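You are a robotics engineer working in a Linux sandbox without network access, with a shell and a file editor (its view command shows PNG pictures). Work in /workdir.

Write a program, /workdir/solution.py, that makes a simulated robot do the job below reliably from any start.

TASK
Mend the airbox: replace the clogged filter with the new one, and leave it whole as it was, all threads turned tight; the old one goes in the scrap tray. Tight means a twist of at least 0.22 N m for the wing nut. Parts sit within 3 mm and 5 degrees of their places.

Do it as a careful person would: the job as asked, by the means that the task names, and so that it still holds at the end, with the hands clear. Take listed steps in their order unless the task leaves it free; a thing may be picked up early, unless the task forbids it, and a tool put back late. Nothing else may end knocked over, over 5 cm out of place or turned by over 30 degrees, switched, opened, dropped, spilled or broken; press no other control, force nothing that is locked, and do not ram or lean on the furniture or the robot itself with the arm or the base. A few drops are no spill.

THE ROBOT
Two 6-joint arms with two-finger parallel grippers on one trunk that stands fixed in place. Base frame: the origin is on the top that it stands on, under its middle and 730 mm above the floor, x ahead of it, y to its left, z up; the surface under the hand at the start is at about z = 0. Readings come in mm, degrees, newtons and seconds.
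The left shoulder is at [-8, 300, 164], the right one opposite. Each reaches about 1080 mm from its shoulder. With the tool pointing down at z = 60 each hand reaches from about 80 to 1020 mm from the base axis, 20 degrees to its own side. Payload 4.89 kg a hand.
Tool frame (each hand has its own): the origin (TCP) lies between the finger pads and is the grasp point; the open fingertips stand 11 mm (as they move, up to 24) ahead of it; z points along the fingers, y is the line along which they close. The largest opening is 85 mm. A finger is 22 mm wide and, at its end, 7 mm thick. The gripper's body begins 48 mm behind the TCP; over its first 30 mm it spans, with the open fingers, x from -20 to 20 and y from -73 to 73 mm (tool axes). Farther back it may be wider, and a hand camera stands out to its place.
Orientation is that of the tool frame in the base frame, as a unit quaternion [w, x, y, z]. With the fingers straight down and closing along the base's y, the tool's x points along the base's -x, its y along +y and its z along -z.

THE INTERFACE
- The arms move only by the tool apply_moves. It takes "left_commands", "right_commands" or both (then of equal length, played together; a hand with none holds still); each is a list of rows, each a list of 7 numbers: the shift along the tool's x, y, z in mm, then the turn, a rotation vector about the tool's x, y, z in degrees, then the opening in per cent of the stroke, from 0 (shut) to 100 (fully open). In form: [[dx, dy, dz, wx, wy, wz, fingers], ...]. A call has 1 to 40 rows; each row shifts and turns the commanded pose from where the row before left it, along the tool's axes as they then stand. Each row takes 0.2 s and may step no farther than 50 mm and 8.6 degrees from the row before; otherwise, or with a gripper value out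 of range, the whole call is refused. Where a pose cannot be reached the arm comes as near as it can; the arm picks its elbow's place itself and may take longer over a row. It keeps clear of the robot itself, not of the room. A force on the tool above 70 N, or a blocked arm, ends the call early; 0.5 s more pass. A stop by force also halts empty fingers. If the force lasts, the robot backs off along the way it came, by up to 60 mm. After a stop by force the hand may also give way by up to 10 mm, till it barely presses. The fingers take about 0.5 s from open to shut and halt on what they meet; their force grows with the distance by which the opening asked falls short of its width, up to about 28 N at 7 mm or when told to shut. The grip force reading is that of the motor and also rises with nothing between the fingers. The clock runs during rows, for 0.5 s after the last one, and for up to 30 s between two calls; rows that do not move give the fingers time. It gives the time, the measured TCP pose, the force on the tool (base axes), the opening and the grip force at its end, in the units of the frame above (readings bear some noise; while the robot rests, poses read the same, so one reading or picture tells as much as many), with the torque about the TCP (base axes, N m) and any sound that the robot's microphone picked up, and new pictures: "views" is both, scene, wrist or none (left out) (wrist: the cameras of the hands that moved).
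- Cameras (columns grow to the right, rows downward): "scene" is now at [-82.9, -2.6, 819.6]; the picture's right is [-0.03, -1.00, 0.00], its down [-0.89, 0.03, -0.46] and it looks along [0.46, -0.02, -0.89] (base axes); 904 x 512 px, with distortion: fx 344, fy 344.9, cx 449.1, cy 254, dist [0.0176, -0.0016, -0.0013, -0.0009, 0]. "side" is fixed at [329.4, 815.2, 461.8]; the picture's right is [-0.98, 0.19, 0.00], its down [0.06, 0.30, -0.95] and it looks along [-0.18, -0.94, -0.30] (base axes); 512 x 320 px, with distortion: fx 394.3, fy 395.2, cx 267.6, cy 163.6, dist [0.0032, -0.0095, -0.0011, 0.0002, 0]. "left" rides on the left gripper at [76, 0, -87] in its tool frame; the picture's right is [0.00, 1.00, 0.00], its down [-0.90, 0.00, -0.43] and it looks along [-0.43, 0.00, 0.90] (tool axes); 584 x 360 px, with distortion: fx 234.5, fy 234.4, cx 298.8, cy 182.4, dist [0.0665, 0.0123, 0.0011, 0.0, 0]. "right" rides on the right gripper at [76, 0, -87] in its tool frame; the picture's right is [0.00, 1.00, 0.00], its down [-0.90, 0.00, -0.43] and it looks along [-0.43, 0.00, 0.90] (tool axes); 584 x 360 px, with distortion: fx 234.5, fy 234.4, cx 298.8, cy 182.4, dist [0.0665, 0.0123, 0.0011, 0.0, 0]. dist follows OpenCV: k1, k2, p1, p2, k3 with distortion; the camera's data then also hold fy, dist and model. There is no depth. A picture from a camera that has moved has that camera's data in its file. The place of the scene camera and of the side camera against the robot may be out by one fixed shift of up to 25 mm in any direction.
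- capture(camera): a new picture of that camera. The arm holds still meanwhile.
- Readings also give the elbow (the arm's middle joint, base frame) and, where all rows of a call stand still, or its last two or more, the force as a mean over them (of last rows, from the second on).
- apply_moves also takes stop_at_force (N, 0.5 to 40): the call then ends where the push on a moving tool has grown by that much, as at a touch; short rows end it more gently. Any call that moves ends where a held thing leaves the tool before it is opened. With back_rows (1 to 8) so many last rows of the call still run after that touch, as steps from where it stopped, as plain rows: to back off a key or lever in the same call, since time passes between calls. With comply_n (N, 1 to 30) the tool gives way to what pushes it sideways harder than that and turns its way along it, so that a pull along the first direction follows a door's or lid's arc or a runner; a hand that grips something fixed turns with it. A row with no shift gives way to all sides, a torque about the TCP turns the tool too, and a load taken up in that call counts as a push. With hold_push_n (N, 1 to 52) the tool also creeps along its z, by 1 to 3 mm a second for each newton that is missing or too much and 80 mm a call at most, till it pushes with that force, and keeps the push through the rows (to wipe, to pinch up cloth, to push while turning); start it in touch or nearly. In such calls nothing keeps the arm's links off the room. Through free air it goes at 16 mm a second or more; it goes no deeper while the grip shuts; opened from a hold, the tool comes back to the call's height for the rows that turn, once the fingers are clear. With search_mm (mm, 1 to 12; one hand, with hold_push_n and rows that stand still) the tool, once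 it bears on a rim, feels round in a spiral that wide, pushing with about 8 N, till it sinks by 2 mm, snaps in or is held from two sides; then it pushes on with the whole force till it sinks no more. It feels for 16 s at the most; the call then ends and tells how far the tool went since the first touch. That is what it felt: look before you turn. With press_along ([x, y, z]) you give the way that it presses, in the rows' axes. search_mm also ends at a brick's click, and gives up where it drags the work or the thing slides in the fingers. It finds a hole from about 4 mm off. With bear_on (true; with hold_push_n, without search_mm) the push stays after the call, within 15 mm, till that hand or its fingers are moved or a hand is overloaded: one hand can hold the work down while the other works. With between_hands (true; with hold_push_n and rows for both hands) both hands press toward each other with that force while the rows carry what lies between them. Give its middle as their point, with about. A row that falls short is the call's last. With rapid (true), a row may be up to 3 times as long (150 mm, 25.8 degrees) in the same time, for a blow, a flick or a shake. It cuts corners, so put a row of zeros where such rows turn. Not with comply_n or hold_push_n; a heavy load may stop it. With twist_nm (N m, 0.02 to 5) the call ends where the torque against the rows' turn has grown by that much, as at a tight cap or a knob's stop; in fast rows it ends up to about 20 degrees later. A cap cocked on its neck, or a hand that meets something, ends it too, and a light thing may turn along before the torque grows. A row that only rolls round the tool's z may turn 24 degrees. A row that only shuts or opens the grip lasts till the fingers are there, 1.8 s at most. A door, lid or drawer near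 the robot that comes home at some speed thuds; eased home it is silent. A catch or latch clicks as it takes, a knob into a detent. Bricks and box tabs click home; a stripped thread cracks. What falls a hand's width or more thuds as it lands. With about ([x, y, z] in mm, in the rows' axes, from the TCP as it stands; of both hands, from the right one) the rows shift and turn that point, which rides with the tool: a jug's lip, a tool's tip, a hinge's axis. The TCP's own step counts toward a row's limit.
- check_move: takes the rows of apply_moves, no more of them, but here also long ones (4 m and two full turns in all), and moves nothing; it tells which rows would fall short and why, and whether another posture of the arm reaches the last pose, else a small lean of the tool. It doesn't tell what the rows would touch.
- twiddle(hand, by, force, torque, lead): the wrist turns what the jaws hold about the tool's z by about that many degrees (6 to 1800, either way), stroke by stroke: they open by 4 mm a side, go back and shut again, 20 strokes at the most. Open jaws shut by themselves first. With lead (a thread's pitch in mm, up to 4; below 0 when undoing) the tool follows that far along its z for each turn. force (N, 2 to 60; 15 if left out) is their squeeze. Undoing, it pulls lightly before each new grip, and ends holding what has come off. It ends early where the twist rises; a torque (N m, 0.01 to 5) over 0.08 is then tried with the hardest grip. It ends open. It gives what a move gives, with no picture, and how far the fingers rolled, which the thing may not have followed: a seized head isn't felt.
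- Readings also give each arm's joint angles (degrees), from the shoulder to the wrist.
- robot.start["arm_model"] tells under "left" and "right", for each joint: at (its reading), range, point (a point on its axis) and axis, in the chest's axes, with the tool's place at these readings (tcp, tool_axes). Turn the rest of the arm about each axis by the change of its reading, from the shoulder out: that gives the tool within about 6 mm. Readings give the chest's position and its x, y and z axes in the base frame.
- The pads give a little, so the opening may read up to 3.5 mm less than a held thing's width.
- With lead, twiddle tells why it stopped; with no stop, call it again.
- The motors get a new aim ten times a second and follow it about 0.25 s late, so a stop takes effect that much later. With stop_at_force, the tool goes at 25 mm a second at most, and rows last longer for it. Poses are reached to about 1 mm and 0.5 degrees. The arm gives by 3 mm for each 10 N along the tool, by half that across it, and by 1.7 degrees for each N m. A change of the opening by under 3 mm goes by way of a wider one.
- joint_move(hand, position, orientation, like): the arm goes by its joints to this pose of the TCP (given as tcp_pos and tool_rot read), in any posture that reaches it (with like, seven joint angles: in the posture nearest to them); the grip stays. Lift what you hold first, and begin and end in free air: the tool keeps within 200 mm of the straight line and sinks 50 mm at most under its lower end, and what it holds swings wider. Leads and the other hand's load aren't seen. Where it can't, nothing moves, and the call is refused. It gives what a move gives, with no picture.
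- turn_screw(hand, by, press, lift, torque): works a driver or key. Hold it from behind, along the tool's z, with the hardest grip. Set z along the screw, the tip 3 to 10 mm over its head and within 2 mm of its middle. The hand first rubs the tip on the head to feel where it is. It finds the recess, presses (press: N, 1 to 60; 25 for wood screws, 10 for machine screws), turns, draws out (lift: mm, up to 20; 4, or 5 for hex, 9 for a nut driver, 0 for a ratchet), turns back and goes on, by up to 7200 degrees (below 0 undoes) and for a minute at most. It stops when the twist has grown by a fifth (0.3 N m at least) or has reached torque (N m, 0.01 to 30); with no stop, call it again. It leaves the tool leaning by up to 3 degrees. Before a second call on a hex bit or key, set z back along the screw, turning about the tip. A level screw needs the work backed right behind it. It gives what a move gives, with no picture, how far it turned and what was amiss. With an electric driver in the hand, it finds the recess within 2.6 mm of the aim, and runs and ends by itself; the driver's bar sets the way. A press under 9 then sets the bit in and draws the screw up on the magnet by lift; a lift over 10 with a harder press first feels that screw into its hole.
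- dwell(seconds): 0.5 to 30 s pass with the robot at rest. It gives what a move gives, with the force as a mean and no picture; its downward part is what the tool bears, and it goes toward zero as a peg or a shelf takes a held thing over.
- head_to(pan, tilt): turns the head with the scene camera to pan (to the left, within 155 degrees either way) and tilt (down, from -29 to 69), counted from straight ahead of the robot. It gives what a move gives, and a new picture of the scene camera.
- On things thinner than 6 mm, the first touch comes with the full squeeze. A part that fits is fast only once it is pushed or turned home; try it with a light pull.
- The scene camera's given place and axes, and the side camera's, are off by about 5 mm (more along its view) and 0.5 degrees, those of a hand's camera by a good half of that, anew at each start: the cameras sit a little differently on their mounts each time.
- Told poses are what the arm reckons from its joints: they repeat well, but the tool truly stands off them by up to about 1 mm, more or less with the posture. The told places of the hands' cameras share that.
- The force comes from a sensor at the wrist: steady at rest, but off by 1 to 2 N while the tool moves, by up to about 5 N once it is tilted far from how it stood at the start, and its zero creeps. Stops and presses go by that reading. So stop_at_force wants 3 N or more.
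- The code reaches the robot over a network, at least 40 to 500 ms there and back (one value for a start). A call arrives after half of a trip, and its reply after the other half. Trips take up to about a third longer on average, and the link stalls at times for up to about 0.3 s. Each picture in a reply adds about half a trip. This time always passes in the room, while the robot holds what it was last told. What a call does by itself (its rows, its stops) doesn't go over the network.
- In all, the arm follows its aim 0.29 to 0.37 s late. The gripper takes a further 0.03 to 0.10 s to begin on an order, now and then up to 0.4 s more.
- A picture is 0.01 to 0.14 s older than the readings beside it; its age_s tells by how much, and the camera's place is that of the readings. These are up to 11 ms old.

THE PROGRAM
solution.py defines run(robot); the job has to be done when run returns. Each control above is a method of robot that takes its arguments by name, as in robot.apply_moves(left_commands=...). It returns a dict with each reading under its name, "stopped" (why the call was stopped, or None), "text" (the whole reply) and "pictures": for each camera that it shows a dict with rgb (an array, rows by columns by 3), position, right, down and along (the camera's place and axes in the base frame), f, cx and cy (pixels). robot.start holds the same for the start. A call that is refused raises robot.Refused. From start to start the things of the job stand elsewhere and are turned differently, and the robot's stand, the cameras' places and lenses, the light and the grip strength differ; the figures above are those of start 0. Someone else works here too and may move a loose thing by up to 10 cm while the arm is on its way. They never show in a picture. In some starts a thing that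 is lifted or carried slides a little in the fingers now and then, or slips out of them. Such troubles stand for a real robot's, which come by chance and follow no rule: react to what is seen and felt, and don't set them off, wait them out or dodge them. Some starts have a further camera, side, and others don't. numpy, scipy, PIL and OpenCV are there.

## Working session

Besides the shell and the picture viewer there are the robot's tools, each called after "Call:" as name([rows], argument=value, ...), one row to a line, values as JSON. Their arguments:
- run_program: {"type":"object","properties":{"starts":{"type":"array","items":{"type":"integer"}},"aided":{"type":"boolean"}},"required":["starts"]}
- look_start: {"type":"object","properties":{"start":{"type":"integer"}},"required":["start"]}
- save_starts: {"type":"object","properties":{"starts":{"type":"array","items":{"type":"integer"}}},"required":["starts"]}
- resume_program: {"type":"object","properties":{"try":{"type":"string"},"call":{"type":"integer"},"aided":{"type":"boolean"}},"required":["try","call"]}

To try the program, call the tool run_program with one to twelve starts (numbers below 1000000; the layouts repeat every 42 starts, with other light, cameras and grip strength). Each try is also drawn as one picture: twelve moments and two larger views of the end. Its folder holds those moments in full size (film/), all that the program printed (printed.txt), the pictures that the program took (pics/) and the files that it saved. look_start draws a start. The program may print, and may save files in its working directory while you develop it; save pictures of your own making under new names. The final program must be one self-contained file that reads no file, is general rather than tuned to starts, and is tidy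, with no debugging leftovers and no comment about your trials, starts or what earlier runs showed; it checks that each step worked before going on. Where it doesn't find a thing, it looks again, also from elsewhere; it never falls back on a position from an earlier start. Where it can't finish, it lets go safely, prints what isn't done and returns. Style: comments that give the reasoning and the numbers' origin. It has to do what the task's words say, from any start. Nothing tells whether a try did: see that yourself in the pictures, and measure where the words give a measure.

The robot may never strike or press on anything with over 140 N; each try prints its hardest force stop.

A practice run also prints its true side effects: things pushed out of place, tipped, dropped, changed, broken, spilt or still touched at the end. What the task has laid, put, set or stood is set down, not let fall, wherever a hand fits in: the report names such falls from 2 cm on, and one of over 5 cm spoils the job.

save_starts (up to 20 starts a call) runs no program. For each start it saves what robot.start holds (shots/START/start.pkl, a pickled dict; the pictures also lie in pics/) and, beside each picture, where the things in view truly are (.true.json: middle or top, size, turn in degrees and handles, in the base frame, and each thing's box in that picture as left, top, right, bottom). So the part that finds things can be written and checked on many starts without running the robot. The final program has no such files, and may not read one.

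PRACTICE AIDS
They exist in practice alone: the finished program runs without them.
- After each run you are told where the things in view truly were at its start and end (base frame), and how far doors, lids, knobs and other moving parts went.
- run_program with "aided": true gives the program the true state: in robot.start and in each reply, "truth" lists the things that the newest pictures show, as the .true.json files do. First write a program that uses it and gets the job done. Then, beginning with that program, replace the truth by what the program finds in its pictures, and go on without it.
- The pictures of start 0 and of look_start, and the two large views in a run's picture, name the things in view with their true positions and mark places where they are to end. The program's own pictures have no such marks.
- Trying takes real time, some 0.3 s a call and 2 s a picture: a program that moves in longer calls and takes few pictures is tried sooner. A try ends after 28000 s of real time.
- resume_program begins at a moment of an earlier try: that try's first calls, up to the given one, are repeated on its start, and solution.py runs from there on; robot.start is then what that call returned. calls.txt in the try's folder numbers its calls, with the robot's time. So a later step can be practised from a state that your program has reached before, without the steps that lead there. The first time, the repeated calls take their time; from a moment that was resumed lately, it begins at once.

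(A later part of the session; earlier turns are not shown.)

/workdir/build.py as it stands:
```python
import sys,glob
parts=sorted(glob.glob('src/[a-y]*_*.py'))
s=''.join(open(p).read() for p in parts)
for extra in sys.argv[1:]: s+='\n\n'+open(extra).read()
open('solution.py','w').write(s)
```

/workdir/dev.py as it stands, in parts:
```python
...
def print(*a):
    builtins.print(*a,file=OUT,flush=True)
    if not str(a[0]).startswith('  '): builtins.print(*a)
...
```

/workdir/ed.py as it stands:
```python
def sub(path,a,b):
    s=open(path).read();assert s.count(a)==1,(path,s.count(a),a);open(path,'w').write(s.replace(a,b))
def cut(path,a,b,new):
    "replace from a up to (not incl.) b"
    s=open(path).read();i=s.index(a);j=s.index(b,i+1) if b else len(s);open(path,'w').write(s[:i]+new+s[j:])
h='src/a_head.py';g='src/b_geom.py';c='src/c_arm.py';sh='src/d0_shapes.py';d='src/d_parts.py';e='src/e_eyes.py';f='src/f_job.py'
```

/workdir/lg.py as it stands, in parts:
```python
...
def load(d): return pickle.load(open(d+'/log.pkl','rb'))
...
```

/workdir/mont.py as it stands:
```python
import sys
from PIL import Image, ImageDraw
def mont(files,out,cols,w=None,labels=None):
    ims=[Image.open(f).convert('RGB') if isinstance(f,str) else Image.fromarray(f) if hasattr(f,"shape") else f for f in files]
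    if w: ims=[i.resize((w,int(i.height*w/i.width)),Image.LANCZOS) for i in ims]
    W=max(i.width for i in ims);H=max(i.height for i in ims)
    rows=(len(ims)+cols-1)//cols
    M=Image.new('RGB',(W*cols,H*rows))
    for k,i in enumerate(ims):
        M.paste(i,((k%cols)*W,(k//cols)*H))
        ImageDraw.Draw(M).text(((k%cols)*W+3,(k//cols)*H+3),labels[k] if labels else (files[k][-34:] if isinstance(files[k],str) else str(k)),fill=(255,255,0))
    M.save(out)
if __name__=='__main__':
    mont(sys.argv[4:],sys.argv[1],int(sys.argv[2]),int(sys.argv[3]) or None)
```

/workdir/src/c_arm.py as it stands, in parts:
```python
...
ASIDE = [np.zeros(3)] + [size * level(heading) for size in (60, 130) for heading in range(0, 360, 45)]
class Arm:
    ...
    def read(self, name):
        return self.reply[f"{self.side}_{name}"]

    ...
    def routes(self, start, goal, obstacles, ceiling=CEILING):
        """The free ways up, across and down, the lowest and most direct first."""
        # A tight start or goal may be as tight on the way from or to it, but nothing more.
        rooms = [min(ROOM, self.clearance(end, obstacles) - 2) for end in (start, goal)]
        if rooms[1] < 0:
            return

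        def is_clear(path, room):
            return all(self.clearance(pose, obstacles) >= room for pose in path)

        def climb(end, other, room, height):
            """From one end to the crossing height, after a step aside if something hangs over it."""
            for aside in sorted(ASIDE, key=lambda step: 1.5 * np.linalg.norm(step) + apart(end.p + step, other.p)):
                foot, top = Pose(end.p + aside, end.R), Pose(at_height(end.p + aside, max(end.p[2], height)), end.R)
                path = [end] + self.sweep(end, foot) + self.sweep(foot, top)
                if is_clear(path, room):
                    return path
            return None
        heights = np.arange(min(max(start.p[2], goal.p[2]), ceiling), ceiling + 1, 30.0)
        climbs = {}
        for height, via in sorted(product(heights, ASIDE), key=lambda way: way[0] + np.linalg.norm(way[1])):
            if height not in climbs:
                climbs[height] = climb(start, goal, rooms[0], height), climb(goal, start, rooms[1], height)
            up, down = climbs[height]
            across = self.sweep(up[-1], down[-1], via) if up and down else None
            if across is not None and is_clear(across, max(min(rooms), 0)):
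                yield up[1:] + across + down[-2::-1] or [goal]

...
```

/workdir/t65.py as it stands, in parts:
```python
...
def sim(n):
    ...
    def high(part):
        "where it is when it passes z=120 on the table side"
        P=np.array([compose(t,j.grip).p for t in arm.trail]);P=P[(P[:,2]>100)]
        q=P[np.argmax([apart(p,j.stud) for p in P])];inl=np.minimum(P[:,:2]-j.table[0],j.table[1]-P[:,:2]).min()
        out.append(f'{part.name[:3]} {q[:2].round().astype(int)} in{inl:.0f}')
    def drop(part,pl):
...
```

```bash
cd /workdir && python3 - <<'EOF'
from ed import *
sub(c,'''        climbs = {}
        for height, via in sorted(product(heights, ASIDE), key=lambda way: way[0] + np.linalg.norm(way[1])):
''','''        climbs, toll = {}, 5 if len(self.load) else 1      # with a load, any detour is better than more height
        for height, via in sorted(product(heights, ASIDE), key=lambda way: toll * way[0] + np.linalg.norm(way[1])):
''')
s=open('t65.py').read()
s=s.replace("in{inl:.0f}'","in{inl:.0f}/{lo:.0f}'").replace(";P=P[(P[:,2]>100)]",";lo=np.minimum(P[:,:2]-j.table[0],j.table[1]-P[:,:2]).min();P=P[(P[:,2]>100)]")
open('t65.py','w').write(s)
EOF
(OMP_NUM_THREADS=1 python3 t65.py 17 3 28 0 2 4 6 10 16 21 5 7 11 12 13 14 15 19 20 22 24 > o0.txt & OMP_NUM_THREADS=1 python3 t65.py 37 23 39 1 8 9 18 25 27 38 26 29 30 31 32 33 34 35 36 40 41 > o1.txt; wait); cat o0.txt o1.txt | sed 's/  */ /g; s/\[ /[/g'
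```

```text
17 C win [370 121] in200/70 ->[370 310] | cov [370 -146] in200/200 ->[340 -167] | clo [435 -113] in135/115 | new [370 130] in200/189 | cov [370 -146] in200/200 | win [391 119] in179/129
3 B win [284 141] in86/31 ->[275 -82] | cov [145 -44] in202/202 ->[140 -67] | clo [235 -13] in135/112 | new [147 228] in200/95 | cov [145 -44] in200/200 | win [170 -21] in200/95
28 B win [248 193] in122/46 ->[279 230] | cov [145 -44] in202/202 ->[140 -67] | clo [235 -13] in135/112 | new [147 228] in200/200 | cov [145 -44] in200/200 | win [170 221] in200/91
0 A win [235 -40] in213/213 ->[275 151] | cov [155 44] in202/202 ->[160 67] | clo [243 -35] in214/210 | new [69 -180] in139/108 | cov [155 44] in200/200 | win [275 151] in200/200
2 A win [235 -40] in213/213 ->[160 67] | cov [256 -27] in212/212 ->[277 -15] | clo [174 22] in206/206 | new [252 -144] in200/200 | cov [274 -75] in200/200 | win [235 -161] in200/200
4 A win [235 -40] in213/200 ->[130 70] | cov [267 -150] in213/213 ->[276 -222] | clo [258 -77] in216/210 | new [260 -100] in200/200 | cov [267 -150] in200/200 | win [235 -161] in200/200
6 A win [235 -40] in213/213 ->[291 -235] | cov [155 44] in202/202 ->[160 67] | clo [243 -35] in214/210 | new [243 -165] in200/200 | cov [155 44] in200/200 | win [235 -161] in200/200
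10 A win [235 -40] in213/213 ->[245 99] | cov [372 -295] in217/217 ->[329 -337] | clo [153 28] in203/203 | new [243 -165] in200/200 | cov [242 -194] in200/200 | win [235 -161] in200/200
16 A win [235 -40] in213/200 ->[130 70] | cov [274 -75] in214/214 ->[290 -42] | clo [174 22] in206/206 | new [252 -144] in200/150 | cov [274 -75] in200/200 | win [235 -161] in200/200
21 A win [223 -22] in212/164 ->[94 107] | cov [372 -295] in189/189 ->[329 -337] | clo [153 28] in203/203 | new [153 -228] in200/153 | cov [224 -212] in200/200 | win [94 107] in164/164
5 A win [235 -40] in213/200 ->[130 70] | cov [274 -75] in214/214 ->[290 -42] | clo [174 22] in206/206 | new [252 -144] in200/200 | cov [274 -75] in200/200 | win [235 -161] in200/200
7 A win [235 -40] in213/213 ->[160 67] | cov [274 -75] in214/214 ->[277 -15] | clo [174 22] in206/206 | new [252 -144] in200/200 | cov [274 -75] in200/200 | win [235 -161] in200/200
11 A win [244 -141] in214/214 ->[260 -209] | cov [155 44] in202/202 ->[160 67] | clo [182 188] in200/200 | new [153 -228] in200/161 | cov [155 44] in200/200 | win [235 -161] in200/200
12 A win [235 -40] in213/200 ->[130 70] | cov [274 -125] in214/214 ->[295 -195] | clo [258 -77] in216/210 | new [153 -228] in200/200 | cov [274 -125] in200/200 | win [235 -161] in200/200
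13 A win [235 -40] in213/213 ->[260 9] | cov [155 44] in202/202 ->[160 67] | clo [260 -100] in216/210 | new [258 -123] in200/200 | cov [155 44] in200/200 | win [235 -161] in200/200
14 A win [235 -40] in213/213 ->[260 9] | cov [155 44] in202/202 ->[160 67] | clo [260 -100] in216/210 | new [258 -123] in200/200 | cov [155 44] in200/200 | win [235 -161] in200/200
15 A win [235 -40] in213/213 ->[260 9] | cov [155 44] in202/202 ->[160 67] | clo [258 -77] in216/210 | new [258 -123] in200/200 | cov [155 44] in200/200 | win [235 -161] in200/200
19 A win [223 -22] in212/212 ->[285 168] | cov [155 44] in202/202 ->[160 67] | clo [182 188] in200/200 | new [243 -165] in200/189 | cov [155 44] in200/200 | win [285 168] in200/200
20 A win [235 -40] in213/213 ->[260 9] | cov [155 44] in202/202 ->[160 67] | clo [258 -77] in216/210 | new [252 -144] in200/163 | cov [155 44] in200/200 | win [235 -161] in200/200
22 A win [244 -141] in214/214 ->[260 -209] | cov [256 -27] in212/212 ->[329 -337] | clo [252 -56] in215/210 | new [258 -123] in200/111 | cov [274 -125] in200/200 | win [235 -161] in200/200
24 A win [235 -40] in213/200 ->[130 70] | cov [274 -75] in214/214 ->[265 61] | clo [258 -77] in216/185 | new [258 -123] in200/200 | cov [274 -75] in200/200 | win [235 -161] in200/200
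37 C win [265 60] in213/213 ->[223 85] | cov [370 146] in200/200 ->[370 190] | clo [393 -128] in177/177 | new [242 -23] in200/64 | cov [370 146] in200/200 | win [249 0] in200/200
23 B win [248 193] in122/46 ->[279 230] | cov [145 -44] in202/202 ->[140 -67] | clo [235 -13] in135/112 | new [93 171] in200/200 | cov [145 -44] in200/200 | win [170 -21] in200/45
39 B win [248 193] in122/49 ->[275 -82] | cov [145 -44] in202/202 ->[140 -67] | clo [235 -13] in135/112 | new [170 230] in200/128 | cov [145 -44] in200/200 | win [170 -21] in200/95
1 A win [235 -40] in213/213 ->[316 122] | cov [155 44] in202/202 ->[160 67] | clo [230 -16] in212/210 | new [153 -228] in200/200 | cov [155 44] in200/200 | win [316 122] in200/200
8 A win [235 -40] in213/213 ->[291 92] | cov [155 44] in202/202 ->[160 67] | clo [252 -56] in215/210 | new [243 -165] in200/200 | cov [155 44] in200/200 | win [130 -221] in200/200
9 A win [235 -40] in213/213 ->[260 9] | cov [155 44] in202/202 ->[160 67] | clo [258 -77] in216/210 | new [8 -152] in78/78 | cov [155 44] in200/200 | win [235 -161] in200/200
18 A win [223 -22] in212/212 ->[202 97] | cov [352 -286] in200/200 ->[352 -286] | clo [153 28] in203/203 | new [153 -228] in200/200 | cov [180 -237] in200/200 | win [202 97] in200/200
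25 A win [235 -40] in213/213 ->[255 117] | cov [155 44] in202/202 ->[160 67] | clo [243 -35] in214/210 | new [31 -170] in101/101 | cov [155 44] in200/200 | win [255 117] in200/200
27 A win [223 -22] in212/212 ->[245 99] | cov [130 46] in200/200 ->[130 70] | clo [230 -16] in212/210 | new [153 -228] in200/200 | cov [130 46] in200/200 | win [245 99] in200/200
38 A win [244 -141] in214/214 ->[260 -209] | cov [155 44] in202/202 ->[160 67] | clo [214 -200] in210/210 | new [89 -236] in159/128 | cov [155 44] in200/200 | win [235 -161] in200/200
26 A win [235 -40] in213/213 ->[304 107] | cov [155 44] in202/202 ->[160 67] | clo [252 -56] in215/210 | new [-3 -190] in67/67 | cov [155 44] in200/200 | win [235 -161] in200/200
29 A win [244 -141] in214/214 ->[260 -209] | cov [256 -27] in212/212 ->[225 65] | clo [182 188] in200/200 | new [260 -100] in200/197 | cov [256 -27] in200/200 | win [235 -161] in200/200
30 A win [235 -40] in213/213 ->[260 9] | cov [256 -173] in212/212 ->[329 -337] | clo [260 -100] in216/210 | new [258 -123] in200/200 | cov [256 -173] in200/200 | win [235 -161] in200/200
31 A win [235 -40] in213/213 ->[285 168] | cov [155 44] in202/202 ->[160 67] | clo [243 -35] in214/210 | new [153 -228] in200/169 | cov [155 44] in200/200 | win [285 168] in200/200
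32 A win [235 -40] in213/213 ->[160 67] | cov [267 -50] in213/213 ->[278 76] | clo [258 -77] in216/201 | new [36 -183] in106/106 | cov [267 -50] in200/200 | win [235 -161] in200/200
33 A win [244 -141] in214/214 ->[277 -185] | cov [155 44] in202/202 ->[160 67] | clo [258 -77] in216/210 | new [258 -77] in200/200 | cov [155 44] in200/200 | win [235 -161] in200/200
34 A win [244 -141] in214/214 ->[260 -209] | cov [155 44] in202/202 ->[160 67] | clo [243 -35] in214/210 | new [36 -171] in106/106 | cov [155 44] in200/200 | win [235 -161] in200/200
35 A win [244 -141] in214/214 ->[260 -209] | cov [155 44] in202/202 ->[160 67] | clo [182 188] in200/200 | new [258 -123] in200/200 | cov [155 44] in200/200 | win [235 -161] in200/200
36 A win [235 -40] in213/213 ->[160 67] | cov [274 -75] in214/214 ->[291 35] | clo [258 -77] in216/201 | new [258 -123] in200/200 | cov [274 -75] in200/200 | win [235 -161] in200/200
40 A win [260 -209] in202/202 ->[260 -209] | cov [155 44] in202/202 ->[265 61] | clo [153 28] in203/203 | new [260 -100] in200/200 | cov [267 -50] in200/200 | win [235 -161] in200/200
41 A win [223 -22] in212/164 ->[94 107] | cov [155 44] in202/202 ->[188 60] | clo [182 188] in200/200 | new [14 -159] in84/84 | cov [155 44] in200/200 | win [94 107] in164/164
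```

```bash
cd /workdir && python3 - <<'EOF'
from ed import *
sub(c,"climbs, toll = {}, 5 if len(self.load) else 1      # with a load, any detour is better than more height","climbs, toll = {}, 1.8 if len(self.load) else 1.0      # a load goes round the airbox rather than over it")
EOF
(OMP_NUM_THREADS=1 python3 t65.py 17 3 28 0 2 4 6 10 16 21 5 7 11 12 13 14 15 19 20 22 24 > o0.txt & OMP_NUM_THREADS=1 python3 t65.py 37 23 39 1 8 9 18 25 27 38 26 29 30 31 32 33 34 35 36 40 41 > o1.txt; wait); cat o0.txt o1.txt | sed 's/  */ /g; s/\[ /[/g' | grep -E "/[0-9]{1,2} |/[0-9]{1,2}$|ERR"
```

```text
3 B win [284 141] in86/31 ->[275 -82] | cov [145 -44] in202/202 ->[140 -67] | clo [235 -13] in135/126 | new [147 228] in200/95 | cov [145 -44] in200/200 | win [170 -21] in200/95
28 B win [248 193] in122/46 ->[279 230] | cov [145 -44] in202/202 ->[140 -67] | clo [235 -13] in135/126 | new [147 228] in200/200 | cov [145 -44] in200/200 | win [170 221] in200/91
37 C win [265 60] in213/213 ->[223 85] | cov [370 146] in200/200 ->[370 190] | clo [393 -128] in177/177 | new [242 -23] in200/64 | cov [370 146] in200/200 | win [249 0] in200/200
23 B win [248 193] in122/46 ->[279 230] | cov [145 -44] in202/202 ->[140 -67] | clo [235 -13] in135/126 | new [93 171] in200/200 | cov [145 -44] in200/200 | win [170 -21] in200/45
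39 B win [248 193] in122/49 ->[275 -82] | cov [145 -44] in202/202 ->[140 -67] | clo [235 -13] in135/126 | new [170 230] in200/128 | cov [145 -44] in200/200 | win [170 -21] in200/95
9 A win [235 -40] in213/213 ->[260 9] | cov [155 44] in202/202 ->[160 67] | clo [182 188] in216/210 | new [8 -152] in78/78 | cov [155 44] in200/200 | win [260 9] in200/200
26 A win [235 -40] in213/213 ->[304 107] | cov [155 44] in202/202 ->[160 67] | clo [182 188] in215/210 | new [-3 -190] in67/67 | cov [155 44] in200/200 | win [304 107] in200/200
41 A win [223 -22] in212/164 ->[94 107] | cov [155 44] in202/202 ->[188 60] | clo [182 188] in200/200 | new [14 -159] in84/84 | cov [155 44] in200/200 | win [94 107] in164/164
```

```bash
cd /workdir && python3 build.py && python3 lint.py && cp solution.py final_051.py
```

```text
unused def run
1680 lines
```

Call:
run_program(starts=[2013,2014,2015,2016,2017,2018,2019,2020,2021,2022,2023,2024])

```text
start 2013: the program ran to its end; ended at 625 s after 330 calls; force stops 0; side effects: none; picture: runs/051_start2013/film.png
truly, at the start (base frame, mm): new filter middle [242.0, 292.0, 33.0], turned -179.0 degrees; airbox cover middle [170.0, 100.0, 121.0], turned 90.0 degrees; wing nut middle [170.0, 100.0, 174.0], turned 90.0 degrees; scrap tray top [160.0, -230.0, 4.0], turned 90.0 degrees
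truly, at the end (base frame, mm): new filter middle [170.0, 99.0, 111.0], turned -176.0 degrees; airbox cover middle [169.0, 100.0, 121.0], turned 89.0 degrees; wing nut middle [170.0, 100.0, 173.0], turned 35.0 degrees; clogged filter middle [158.0, -232.0, 37.0], turned -60.0 degrees; scrap tray top [160.0, -230.0, 4.0], turned 90.0 degrees; leaflet middle [-176.0, 98.0, 133.0], turned 84.0 degrees; scrap tray middle [160.0, -230.0, 15.0], turned 90.0 degrees
wing nut: it is no longer there
The wing nut is tightened to 0.43 N m.
The airbox is mended.

start 2014: the program ran to its end; ended at 575 s after 309 calls; force stops 0; side effects: none; picture: runs/051_start2014/film.png
truly, at the start (base frame, mm): new filter middle [240.0, -78.0, 33.0], turned 76.0 degrees; airbox cover middle [130.0, -100.0, 121.0], turned -90.0 degrees; wing nut middle [130.0, -100.0, 174.0], turned -90.0 degrees; scrap tray top [140.0, 230.0, 4.0], turned -90.0 degrees; leaflet middle [441.0, -199.0, 133.0], turned -93.0 degrees
truly, at the end (base frame, mm): new filter middle [129.0, -100.0, 111.0], turned 77.0 degrees; airbox cover middle [130.0, -99.0, 121.0], turned -90.0 degrees; wing nut middle [130.0, -100.0, 173.0], turned 75.0 degrees; clogged filter middle [142.0, 229.0, 37.0], turned 117.0 degrees; scrap tray top [140.0, 230.0, 4.0], turned -90.0 degrees; leaflet middle [441.0, -199.0, 133.0], turned -93.0 degrees; scrap tray middle [140.0, 230.0, 15.0], turned -90.0 degrees
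The wing nut is tightened to 0.51 N m.
The airbox is mended.

start 2015: the program ran to its end; ended at 593 s after 321 calls; force stops 0; side effects: none; picture: runs/051_start2015/film.png
truly, at the start (base frame, mm): new filter middle [14.0, -159.0, 33.0], turned 5.0 degrees; airbox cover middle [130.0, -100.0, 121.0], turned -90.0 degrees; wing nut middle [130.0, -100.0, 174.0], turned -90.0 degrees; scrap tray top [140.0, 230.0, 4.0], turned -90.0 degrees; leaflet middle [356.0, -27.0, 133.0], turned -89.0 degrees
truly, at the end (base frame, mm): new filter middle [131.0, -100.0, 111.0], turned 6.0 degrees; airbox cover middle [130.0, -100.0, 121.0], turned -89.0 degrees; wing nut middle [130.0, -100.0, 173.0], turned -94.0 degrees; clogged filter middle [142.0, 227.0, 37.0], turned 120.0 degrees; scrap tray top [140.0, 230.0, 4.0], turned -90.0 degrees; leaflet middle [356.0, -27.0, 133.0], turned -89.0 degrees; scrap tray middle [140.0, 230.0, 15.0], turned -90.0 degrees
The wing nut is tightened to 0.43 N m.
The airbox is mended.

start 2016: the program ran to its end; ended at 585 s after 306 calls; force stops 0; side effects: none; picture: runs/051_start2016/film.png
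truly, at the start (base frame, mm): new filter middle [27.0, -222.0, 33.0], turned 158.0 degrees; airbox cover middle [130.0, -100.0, 121.0], turned -90.0 degrees; wing nut middle [130.0, -100.0, 174.0], turned -90.0 degrees; scrap tray top [140.0, 230.0, 4.0], turned -90.0 degrees; leaflet middle [401.0, -71.0, 133.0], turned -101.0 degrees
truly, at the end (base frame, mm): new filter middle [130.0, -101.0, 111.0], turned 158.0 degrees; airbox cover middle [130.0, -100.0, 121.0], turned -90.0 degrees; wing nut middle [130.0, -100.0, 173.0], turned 83.0 degrees; clogged filter middle [141.0, 229.0, 37.0], turned 119.0 degrees; scrap tray top [140.0, 230.0, 4.0], turned -90.0 degrees; leaflet middle [401.0, -71.0, 133.0], turned -101.0 degrees; scrap tray middle [140.0, 230.0, 15.0], turned -90.0 degrees
The wing nut is tightened to 0.50 N m.
The airbox is mended.

start 2017: the program ran to its end; ended at 713 s after 358 calls; force stops 0; side effects: none; picture: runs/051_start2017/film.png
truly, at the start (base frame, mm): new filter middle [152.0, -265.0, 33.0], turned -145.0 degrees; airbox cover middle [130.0, -100.0, 121.0], turned -90.0 degrees; wing nut middle [130.0, -100.0, 174.0], turned -90.0 degrees; scrap tray top [140.0, 230.0, 4.0], turned -90.0 degrees; leaflet middle [386.0, -161.0, 133.0], turned -83.0 degrees
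truly, at the end (base frame, mm): new filter middle [130.0, -101.0, 111.0], turned -146.0 degrees; airbox cover middle [130.0, -100.0, 121.0], turned -90.0 degrees; wing nut middle [130.0, -100.0, 173.0], turned 85.0 degrees; clogged filter middle [139.0, 225.0, 37.0], turned 87.0 degrees; scrap tray top [140.0, 230.0, 4.0], turned -90.0 degrees; leaflet middle [386.0, -161.0, 133.0], turned -83.0 degrees; scrap tray middle [140.0, 230.0, 15.0], turned -90.0 degrees
wing nut: it slipped out of the fingers
wing nut: it is no longer there
The wing nut is tightened to 0.47 N m.
The airbox is mended.

start 2018: the program ran to its end; ended at 597 s after 312 calls; force stops 0; side effects: none; picture: runs/051_start2018/film.png
truly, at the start (base frame, mm): new filter middle [277.0, -133.0, 33.0], turned 151.0 degrees; airbox cover middle [130.0, -100.0, 121.0], turned -90.0 degrees; wing nut middle [130.0, -100.0, 174.0], turned -90.0 degrees; scrap tray top [140.0, 230.0, 4.0], turned -90.0 degrees; leaflet middle [468.0, -135.0, 133.0], turned -84.0 degrees
truly, at the end (base frame, mm): new filter middle [130.0, -99.0, 111.0], turned 150.0 degrees; airbox cover middle [130.0, -101.0, 121.0], turned -90.0 degrees; wing nut middle [130.0, -100.0, 173.0], turned 82.0 degrees; scrap tray top [140.0, 230.0, 4.0], turned -90.0 degrees; leaflet middle [468.0, -135.0, 133.0], turned -84.0 degrees; scrap tray middle [140.0, 230.0, 15.0], turned -90.0 degrees
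The wing nut is tightened to 0.44 N m.
The airbox is mended.

start 2019: the program ran to its end; ended at 604 s after 315 calls; force stops 0; side effects: none; picture: runs/051_start2019/film.png
truly, at the start (base frame, mm): new filter middle [275.0, 251.0, 33.0], turned 131.0 degrees; airbox cover middle [170.0, 100.0, 121.0], turned 90.0 degrees; wing nut middle [170.0, 100.0, 174.0], turned 90.0 degrees; scrap tray top [160.0, -230.0, 4.0], turned 90.0 degrees
truly, at the end (base frame, mm): new filter middle [170.0, 101.0, 111.0], turned 131.0 degrees; airbox cover middle [171.0, 100.0, 121.0], turned 90.0 degrees; wing nut middle [170.0, 100.0, 173.0], turned 35.0 degrees; clogged filter middle [162.0, -230.0, 37.0], turned -60.0 degrees; scrap tray top [160.0, -230.0, 4.0], turned 90.0 degrees; leaflet middle [-180.0, 146.0, 133.0], turned 93.0 degrees; scrap tray middle [160.0, -230.0, 15.0], turned 90.0 degrees
The wing nut is tightened to 0.48 N m.
The airbox is mended.

start 2020: the program ran to its end; ended at 560 s after 301 calls; force stops 0; side effects: none; picture: runs/051_start2020/film.png
truly, at the start (base frame, mm): new filter middle [177.0, -366.0, 33.0], turned 10.0 degrees; airbox cover middle [130.0, -100.0, 121.0], turned -90.0 degrees; wing nut middle [130.0, -100.0, 174.0], turned -90.0 degrees; scrap tray top [140.0, 230.0, 4.0], turned -90.0 degrees; leaflet middle [447.0, -93.0, 133.0], turned -75.0 degrees
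truly, at the end (base frame, mm): new filter middle [130.0, -101.0, 111.0], turned 14.0 degrees; airbox cover middle [131.0, -100.0, 121.0], turned -90.0 degrees; wing nut middle [130.0, -100.0, 173.0], turned 88.0 degrees; clogged filter middle [141.0, 213.0, 37.0], turned 87.0 degrees; scrap tray top [140.0, 230.0, 4.0], turned -90.0 degrees; leaflet middle [447.0, -93.0, 133.0], turned -75.0 degrees; scrap tray middle [140.0, 230.0, 15.0], turned -90.0 degrees
The wing nut is tightened to 0.43 N m.
The airbox is mended.

start 2021: the program ran to its end; ended at 747 s after 351 calls; force stops 0; side effects: none; picture: runs/051_start2021/film.png
truly, at the start (base frame, mm): new filter middle [158.0, -230.0, 33.0], turned -55.0 degrees; airbox cover middle [130.0, -100.0, 121.0], turned -90.0 degrees; wing nut middle [130.0, -100.0, 174.0], turned -90.0 degrees; scrap tray top [140.0, 230.0, 4.0], turned -90.0 degrees; leaflet middle [488.0, -111.0, 133.0], turned -102.0 degrees
truly, at the end (base frame, mm): new filter middle [130.0, -100.0, 111.0], turned -55.0 degrees; airbox cover middle [130.0, -99.0, 121.0], turned -90.0 degrees; wing nut middle [130.0, -100.0, 173.0], turned 28.0 degrees; clogged filter middle [144.0, 228.0, 37.0], turned 118.0 degrees; scrap tray top [140.0, 230.0, 4.0], turned -90.0 degrees; leaflet middle [488.0, -111.0, 133.0], turned -102.0 degrees; scrap tray middle [140.0, 230.0, 15.0], turned -90.0 degrees
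wing nut: it slipped out of the fingers
The wing nut is tightened to 0.43 N m.
The airbox is mended.

start 2022: the program ran to its end; ended at 580 s after 314 calls; force stops 0; side effects: none; picture: runs/051_start2022/film.png
truly, at the start (base frame, mm): new filter middle [194.0, -319.0, 33.0], turned 104.0 degrees; airbox cover middle [130.0, -100.0, 121.0], turned -90.0 degrees; wing nut middle [130.0, -100.0, 174.0], turned -90.0 degrees; scrap tray top [140.0, 230.0, 4.0], turned -90.0 degrees; leaflet middle [399.0, 25.0, 133.0], turned -92.0 degrees
truly, at the end (base frame, mm): new filter middle [131.0, -99.0, 111.0], turned 109.0 degrees; airbox cover middle [130.0, -100.0, 121.0], turned -90.0 degrees; wing nut middle [130.0, -100.0, 173.0], turned -99.0 degrees; clogged filter middle [142.0, 230.0, 37.0], turned 117.0 degrees; scrap tray top [140.0, 230.0, 4.0], turned -90.0 degrees; leaflet middle [399.0, 25.0, 133.0], turned -92.0 degrees; scrap tray middle [140.0, 230.0, 15.0], turned -90.0 degrees
The wing nut is tightened to 0.44 N m.
The airbox is mended.

start 2023: the program ran to its end; ended at 661 s after 315 calls; force stops 0; side effects: none; picture: runs/051_start2023/film.png
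truly, at the start (base frame, mm): new filter middle [288.0, -202.0, 33.0], turned 63.0 degrees; airbox cover middle [130.0, -100.0, 121.0], turned -90.0 degrees; wing nut middle [130.0, -100.0, 174.0], turned -90.0 degrees; scrap tray top [140.0, 230.0, 4.0], turned -90.0 degrees; leaflet middle [477.0, -33.0, 133.0], turned -79.0 degrees
truly, at the end (base frame, mm): new filter middle [129.0, -100.0, 111.0], turned 64.0 degrees; airbox cover middle [130.0, -101.0, 121.0], turned -90.0 degrees; wing nut middle [130.0, -100.0, 173.0], turned 83.0 degrees; clogged filter middle [143.0, 229.0, 37.0], turned 119.0 degrees; scrap tray top [140.0, 230.0, 4.0], turned -90.0 degrees; leaflet middle [477.0, -33.0, 133.0], turned -79.0 degrees; scrap tray middle [140.0, 230.0, 15.0], turned -90.0 degrees
The wing nut is tightened to 0.42 N m.
The airbox is mended.

start 2024: the program ran to its end; ended at 624 s after 314 calls; force stops 0; side effects: none; picture: runs/051_start2024/film.png
truly, at the start (base frame, mm): new filter middle [138.0, -238.0, 33.0], turned 28.0 degrees; airbox cover middle [130.0, -100.0, 121.0], turned -90.0 degrees; wing nut middle [130.0, -100.0, 174.0], turned -90.0 degrees; scrap tray top [140.0, 230.0, 4.0], turned -90.0 degrees; leaflet middle [404.0, -230.0, 133.0], turned -93.0 degrees
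truly, at the end (base frame, mm): new filter middle [130.0, -99.0, 111.0], turned 28.0 degrees; airbox cover middle [130.0, -100.0, 121.0], turned -90.0 degrees; wing nut middle [130.0, -100.0, 173.0], turned 84.0 degrees; clogged filter middle [144.0, 231.0, 37.0], turned 118.0 degrees; scrap tray top [140.0, 230.0, 4.0], turned -90.0 degrees; leaflet middle [404.0, -230.0, 133.0], turned -93.0 degrees; scrap tray middle [140.0, 230.0, 15.0], turned -90.0 degrees
The wing nut is tightened to 0.48 N m.
The airbox is mended.
```

```bash
cd /workdir && cmp solution.py final_051.py && echo same; python3 - <<'EOF'
import json,glob,numpy as np,cv2
from mont import mont
ims=[];lab=[]
for p in sorted(glob.glob('runs/051_start2018/pics/*_left.json')):
    j=json.load(open(p));q=np.array(j['position'])
    if np.hypot(q[0]-140,q[1]-230)<130 and q[2]<300: ims.append(cv2.imread(p[:-4]+'png')[...,::-1]);lab.append(p.split('/')[-1][:3])
fs=sorted(glob.glob('runs/051_start2018/film/*'));print(fs[-4:],lab)
for p in fs[-4:]: ims.append(cv2.imread(p)[...,::-1]);lab.append(p.split('/')[-1])
mont(ims,'v/a.png',3,500,lab)
EOF
```

```text
same
['runs/051_start2018/film/08_278s.png', 'runs/051_start2018/film/09_392s.png', 'runs/051_start2018/film/10_485s.png', 'runs/051_start2018/film/11_597s.png'] ['185', '190', '268', '273']
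```

View /workdir/v/a.png

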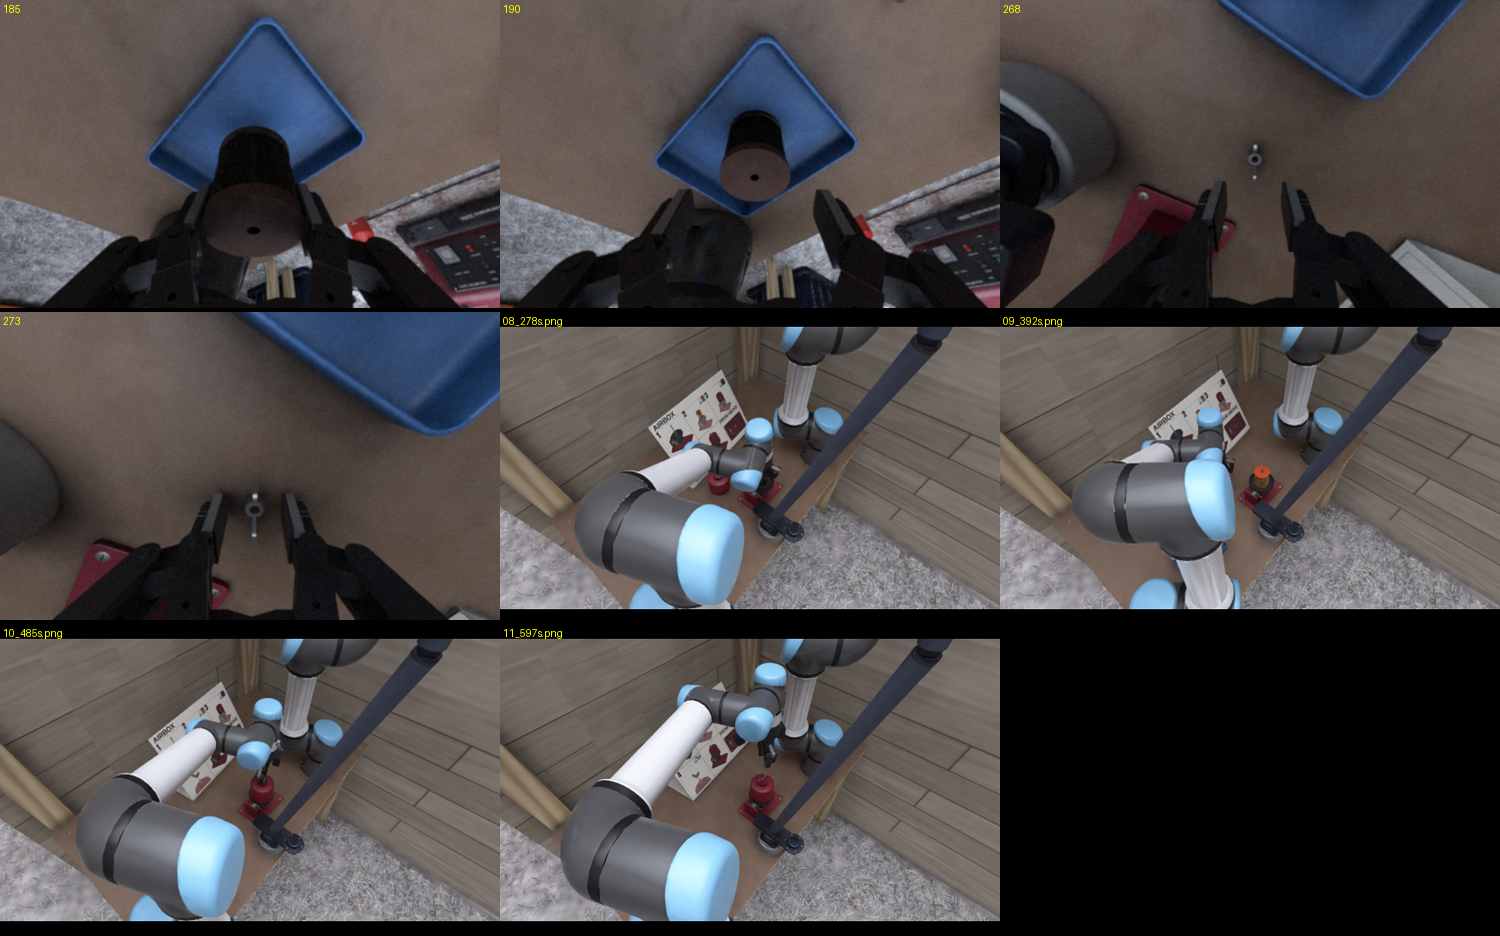

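Call:
run_program(starts=[2025,2026,2027,2028,2029,2030,2031,2032,2033,2034,2035,2036])

```text
start 2025: the program ran to its end; ended at 562 s after 304 calls; force stops 0; side effects: none; picture: runs/052_start2025/film.png
truly, at the start (base frame, mm): new filter middle [8.0, -152.0, 33.0], turned -5.0 degrees; airbox cover middle [130.0, -100.0, 121.0], turned -90.0 degrees; wing nut middle [130.0, -100.0, 174.0], turned -90.0 degrees; scrap tray top [140.0, 230.0, 4.0], turned -90.0 degrees; leaflet middle [424.0, -100.0, 133.0], turned -91.0 degrees
truly, at the end (base frame, mm): new filter middle [131.0, -100.0, 111.0], turned 30.0 degrees; airbox cover middle [130.0, -99.0, 121.0], turned -90.0 degrees; wing nut middle [130.0, -100.0, 173.0], turned -94.0 degrees; clogged filter middle [143.0, 230.0, 37.0], turned 117.0 degrees; scrap tray top [140.0, 230.0, 4.0], turned -90.0 degrees; leaflet middle [424.0, -100.0, 133.0], turned -91.0 degrees; scrap tray middle [140.0, 230.0, 15.0], turned -90.0 degrees
The wing nut is tightened to 0.44 N m.
The airbox is mended.

start 2026: the program ran to its end; ended at 578 s after 302 calls; force stops 0; side effects: none; picture: runs/052_start2026/film.png
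truly, at the start (base frame, mm): new filter middle [159.0, -280.0, 33.0], turned 37.0 degrees; airbox cover middle [130.0, -100.0, 121.0], turned -90.0 degrees; wing nut middle [130.0, -100.0, 174.0], turned -90.0 degrees; scrap tray top [140.0, 230.0, 4.0], turned -90.0 degrees; leaflet middle [388.0, 7.0, 133.0], turned -87.0 degrees
truly, at the end (base frame, mm): new filter middle [130.0, -100.0, 111.0], turned 24.0 degrees; airbox cover middle [130.0, -100.0, 121.0], turned -90.0 degrees; wing nut middle [130.0, -100.0, 173.0], turned -101.0 degrees; clogged filter middle [142.0, 229.0, 37.0], turned 119.0 degrees; scrap tray top [140.0, 230.0, 4.0], turned -90.0 degrees; leaflet middle [388.0, 7.0, 133.0], turned -87.0 degrees; scrap tray middle [140.0, 230.0, 15.0], turned -90.0 degrees
The wing nut is tightened to 0.45 N m.
The airbox is mended.

start 2027: the program ran to its end; ended at 659 s after 307 calls; force stops 0; side effects: none; picture: runs/052_start2027/film.png
truly, at the start (base frame, mm): new filter middle [91.0, -274.0, 33.0], turned -72.0 degrees; airbox cover middle [130.0, -100.0, 121.0], turned -90.0 degrees; wing nut middle [130.0, -100.0, 174.0], turned -90.0 degrees; scrap tray top [140.0, 230.0, 4.0], turned -90.0 degrees; leaflet middle [408.0, -91.0, 133.0], turned -73.0 degrees
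truly, at the end (base frame, mm): new filter middle [131.0, -100.0, 111.0], turned -72.0 degrees; airbox cover middle [130.0, -100.0, 121.0], turned -90.0 degrees; wing nut middle [130.0, -100.0, 173.0], turned -98.0 degrees; clogged filter middle [140.0, 229.0, 37.0], turned 119.0 degrees; scrap tray top [140.0, 230.0, 4.0], turned -90.0 degrees; leaflet middle [408.0, -91.0, 133.0], turned -73.0 degrees; scrap tray middle [140.0, 230.0, 15.0], turned -90.0 degrees
The wing nut is tightened to 0.49 N m.
The airbox is mended.

start 2028: the program ran to its end; ended at 568 s after 303 calls; force stops 0; side effects: none; picture: runs/052_start2028/film.png
truly, at the start (base frame, mm): new filter middle [162.0, -245.0, 33.0], turned 46.0 degrees; airbox cover middle [130.0, -100.0, 121.0], turned -90.0 degrees; wing nut middle [130.0, -100.0, 174.0], turned -90.0 degrees; scrap tray top [140.0, 230.0, 4.0], turned -90.0 degrees; leaflet middle [450.0, 4.0, 133.0], turned -77.0 degrees
truly, at the end (base frame, mm): new filter middle [130.0, -101.0, 111.0], turned 47.0 degrees; airbox cover middle [130.0, -101.0, 121.0], turned -91.0 degrees; wing nut middle [130.0, -100.0, 173.0], turned 79.0 degrees; clogged filter middle [140.0, 233.0, 37.0], turned 118.0 degrees; scrap tray top [140.0, 230.0, 4.0], turned -90.0 degrees; leaflet middle [450.0, 4.0, 133.0], turned -77.0 degrees; scrap tray middle [140.0, 230.0, 15.0], turned -90.0 degrees
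The wing nut is tightened to 0.50 N m.
The airbox is mended.

start 2029: the program ran to its end; ended at 582 s after 303 calls; force stops 0; side effects: none; picture: runs/052_start2029/film.png
truly, at the start (base frame, mm): new filter middle [231.0, -207.0, 33.0], turned -46.0 degrees; airbox cover middle [130.0, -100.0, 121.0], turned -90.0 degrees; wing nut middle [130.0, -100.0, 174.0], turned -90.0 degrees; scrap tray top [140.0, 230.0, 4.0], turned -90.0 degrees; leaflet middle [429.0, -100.0, 133.0], turned -89.0 degrees
truly, at the end (base frame, mm): new filter middle [131.0, -100.0, 111.0], turned -45.0 degrees; airbox cover middle [130.0, -100.0, 121.0], turned -90.0 degrees; wing nut middle [130.0, -100.0, 173.0], turned 85.0 degrees; clogged filter middle [141.0, 229.0, 37.0], turned 119.0 degrees; scrap tray top [140.0, 230.0, 4.0], turned -90.0 degrees; leaflet middle [429.0, -100.0, 133.0], turned -89.0 degrees; scrap tray middle [140.0, 230.0, 15.0], turned -90.0 degrees
The wing nut is tightened to 0.44 N m.
The airbox is mended.

start 2030: the program ran to its end; ended at 601 s after 303 calls; force stops 0; side effects: none; picture: runs/052_start2030/film.png
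truly, at the start (base frame, mm): new filter middle [231.0, -196.0, 33.0], turned -176.0 degrees; airbox cover middle [130.0, -100.0, 121.0], turned -90.0 degrees; wing nut middle [130.0, -100.0, 174.0], turned -90.0 degrees; scrap tray top [140.0, 230.0, 4.0], turned -90.0 degrees; leaflet middle [441.0, -49.0, 133.0], turned -99.0 degrees
truly, at the end (base frame, mm): new filter middle [130.0, -100.0, 111.0], turned -175.0 degrees; airbox cover middle [130.0, -100.0, 121.0], turned -90.0 degrees; wing nut middle [130.0, -100.0, 173.0], turned 82.0 degrees; scrap tray top [140.0, 230.0, 4.0], turned -90.0 degrees; leaflet middle [441.0, -49.0, 133.0], turned -99.0 degrees; scrap tray middle [140.0, 230.0, 15.0], turned -90.0 degrees
The wing nut is tightened to 0.45 N m.
The airbox is mended.

start 2031: the program ran to its end; ended at 611 s after 344 calls; force stops 0; side effects: none; picture: runs/052_start2031/film.png
truly, at the start (base frame, mm): new filter middle [246.0, -157.0, 33.0], turned 42.0 degrees; airbox cover middle [130.0, -100.0, 121.0], turned -90.0 degrees; wing nut middle [130.0, -100.0, 174.0], turned -90.0 degrees; scrap tray top [140.0, 230.0, 4.0], turned -90.0 degrees; leaflet middle [434.0, -105.0, 133.0], turned -93.0 degrees
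truly, at the end (base frame, mm): new filter middle [129.0, -100.0, 111.0], turned 42.0 degrees; airbox cover middle [130.0, -100.0, 121.0], turned -90.0 degrees; wing nut middle [130.0, -100.0, 173.0], turned 83.0 degrees; clogged filter middle [142.0, 228.0, 37.0], turned 117.0 degrees; scrap tray top [140.0, 230.0, 4.0], turned -90.0 degrees; leaflet middle [434.0, -105.0, 133.0], turned -93.0 degrees; scrap tray middle [140.0, 230.0, 15.0], turned -90.0 degrees
wing nut: it slipped out of the fingers
The wing nut is tightened to 0.50 N m.
The airbox is mended.

start 2032: the program ran to its end; ended at 637 s after 337 calls; force stops 0; side effects: none; picture: runs/052_start2032/film.png
truly, at the start (base frame, mm): new filter middle [80.0, -276.0, 33.0], turned 92.0 degrees; airbox cover middle [130.0, -100.0, 121.0], turned -90.0 degrees; wing nut middle [130.0, -100.0, 174.0], turned -90.0 degrees; scrap tray top [140.0, 230.0, 4.0], turned -90.0 degrees; leaflet middle [475.0, -191.0, 133.0], turned -98.0 degrees
truly, at the end (base frame, mm): new filter middle [130.0, -100.0, 111.0], turned 91.0 degrees; airbox cover middle [130.0, -99.0, 121.0], turned -90.0 degrees; wing nut middle [130.0, -100.0, 173.0], turned 83.0 degrees; clogged filter middle [143.0, 235.0, 37.0], turned 117.0 degrees; scrap tray top [140.0, 230.0, 4.0], turned -90.0 degrees; leaflet middle [475.0, -191.0, 133.0], turned -98.0 degrees; scrap tray middle [140.0, 230.0, 15.0], turned -90.0 degrees
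cover: it slipped out of the fingers
The wing nut is tightened to 0.50 N m.
The airbox is mended.

start 2033: the program ran to its end; ended at 633 s after 314 calls; force stops 0; side effects: none; picture: runs/052_start2033/film.png
truly, at the start (base frame, mm): new filter middle [381.0, 193.0, 33.0], turned 7.0 degrees; airbox cover middle [370.0, 0.0, 121.0], turned 90.0 degrees; wing nut middle [370.0, 0.0, 174.0], turned 90.0 degrees; scrap tray top [360.0, -330.0, 4.0], turned 90.0 degrees; scrap tray middle [360.0, -330.0, 15.0], turned 90.0 degrees
truly, at the end (base frame, mm): new filter middle [370.0, 0.0, 111.0], turned 7.0 degrees; airbox cover middle [370.0, 1.0, 121.0], turned 90.0 degrees; wing nut middle [370.0, 0.0, 173.0], turned 13.0 degrees; clogged filter middle [358.0, -327.0, 37.0], turned -120.0 degrees; scrap tray top [360.0, -330.0, 4.0], turned 90.0 degrees; leaflet middle [171.0, 83.0, 133.0], turned 87.0 degrees; scrap tray middle [360.0, -330.0, 15.0], turned 90.0 degrees
The wing nut is tightened to 0.42 N m.
The airbox is mended.

start 2034: the program ran to its end; ended at 583 s after 303 calls; force stops 0; side effects: none; picture: runs/052_start2034/film.png
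truly, at the start (base frame, mm): new filter middle [237.0, -342.0, 33.0], turned 132.0 degrees; airbox cover middle [130.0, -100.0, 121.0], turned -90.0 degrees; wing nut middle [130.0, -100.0, 174.0], turned -90.0 degrees; scrap tray top [140.0, 230.0, 4.0], turned -90.0 degrees; leaflet middle [340.0, 12.0, 133.0], turned -92.0 degrees
truly, at the end (base frame, mm): new filter middle [129.0, -100.0, 111.0], turned 132.0 degrees; airbox cover middle [131.0, -100.0, 121.0], turned -90.0 degrees; wing nut middle [130.0, -100.0, 173.0], turned -90.0 degrees; clogged filter middle [139.0, 227.0, 37.0], turned 119.0 degrees; scrap tray top [140.0, 230.0, 4.0], turned -90.0 degrees; leaflet middle [340.0, 12.0, 133.0], turned -92.0 degrees; scrap tray middle [140.0, 230.0, 15.0], turned -90.0 degrees
The wing nut is tightened to 0.48 N m.
The airbox is mended.

start 2035: the program ran to its end; ended at 567 s after 302 calls; force stops 0; side effects: none; picture: runs/052_start2035/film.png
truly, at the start (base frame, mm): new filter middle [119.0, -226.0, 33.0], turned -48.0 degrees; airbox cover middle [130.0, -100.0, 121.0], turned -90.0 degrees; wing nut middle [130.0, -100.0, 174.0], turned -90.0 degrees; scrap tray top [140.0, 230.0, 4.0], turned -90.0 degrees; leaflet middle [389.0, -131.0, 133.0], turned -73.0 degrees
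truly, at the end (base frame, mm): new filter middle [130.0, -101.0, 111.0], turned -42.0 degrees; airbox cover middle [130.0, -101.0, 121.0], turned -90.0 degrees; wing nut middle [130.0, -100.0, 173.0], turned -96.0 degrees; clogged filter middle [147.0, 230.0, 37.0], turned 117.0 degrees; scrap tray top [140.0, 230.0, 4.0], turned -90.0 degrees; leaflet middle [389.0, -131.0, 133.0], turned -73.0 degrees; scrap tray middle [140.0, 230.0, 15.0], turned -90.0 degrees
The wing nut is tightened to 0.42 N m.
The airbox is mended.

start 2036: the program ran to its end; ended at 638 s after 339 calls; force stops 0; side effects: none; picture: runs/052_start2036/film.png
truly, at the start (base frame, mm): new filter middle [93.0, -224.0, 33.0], turned 173.0 degrees; airbox cover middle [130.0, -100.0, 121.0], turned -90.0 degrees; wing nut middle [130.0, -100.0, 174.0], turned -90.0 degrees; scrap tray top [140.0, 230.0, 4.0], turned -90.0 degrees; leaflet middle [414.0, -146.0, 133.0], turned -92.0 degrees
truly, at the end (base frame, mm): new filter middle [129.0, -101.0, 111.0], turned 172.0 degrees; airbox cover middle [130.0, -101.0, 121.0], turned -90.0 degrees; wing nut middle [130.0, -100.0, 173.0], turned 87.0 degrees; clogged filter middle [139.0, 231.0, 37.0], turned 119.0 degrees; scrap tray top [140.0, 230.0, 4.0], turned -90.0 degrees; leaflet middle [414.0, -146.0, 133.0], turned -92.0 degrees; scrap tray middle [140.0, 230.0, 15.0], turned -90.0 degrees
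wing nut: it slipped out of the fingers
The wing nut is tightened to 0.45 N m.
The airbox is mended.
```

```bash
cd /workdir; cat > tray.py <<'EOF'
import json,glob,sys,numpy as np,cv2
from mont import mont
ims=[];lab=[]
for r in sys.argv[1:]:
    got=[]
    for p in sorted(glob.glob(f'runs/{r}/pics/*_left.json')):
        q=np.array(json.load(open(p))['position'])
        if np.hypot(q[0]-140,q[1]-230)<130 and q[2]<300: got.append(p)
    for p in got[1:2]+got[2:][-1:]: ims.append(cv2.imread(p[:-4]+'png')[...,::-1]);lab.append(r[-4:]+' '+p.split('/')[-1][:3])
    p=sorted(glob.glob(f'runs/{r}/film/*'))[-1];ims.append(cv2.imread(p)[...,::-1]);lab.append(r[-4:]+' end')
mont(ims,'v/a.png',3,500,lab)
EOF
python3 tray.py 052_start2030
```

```text
(no output)
```

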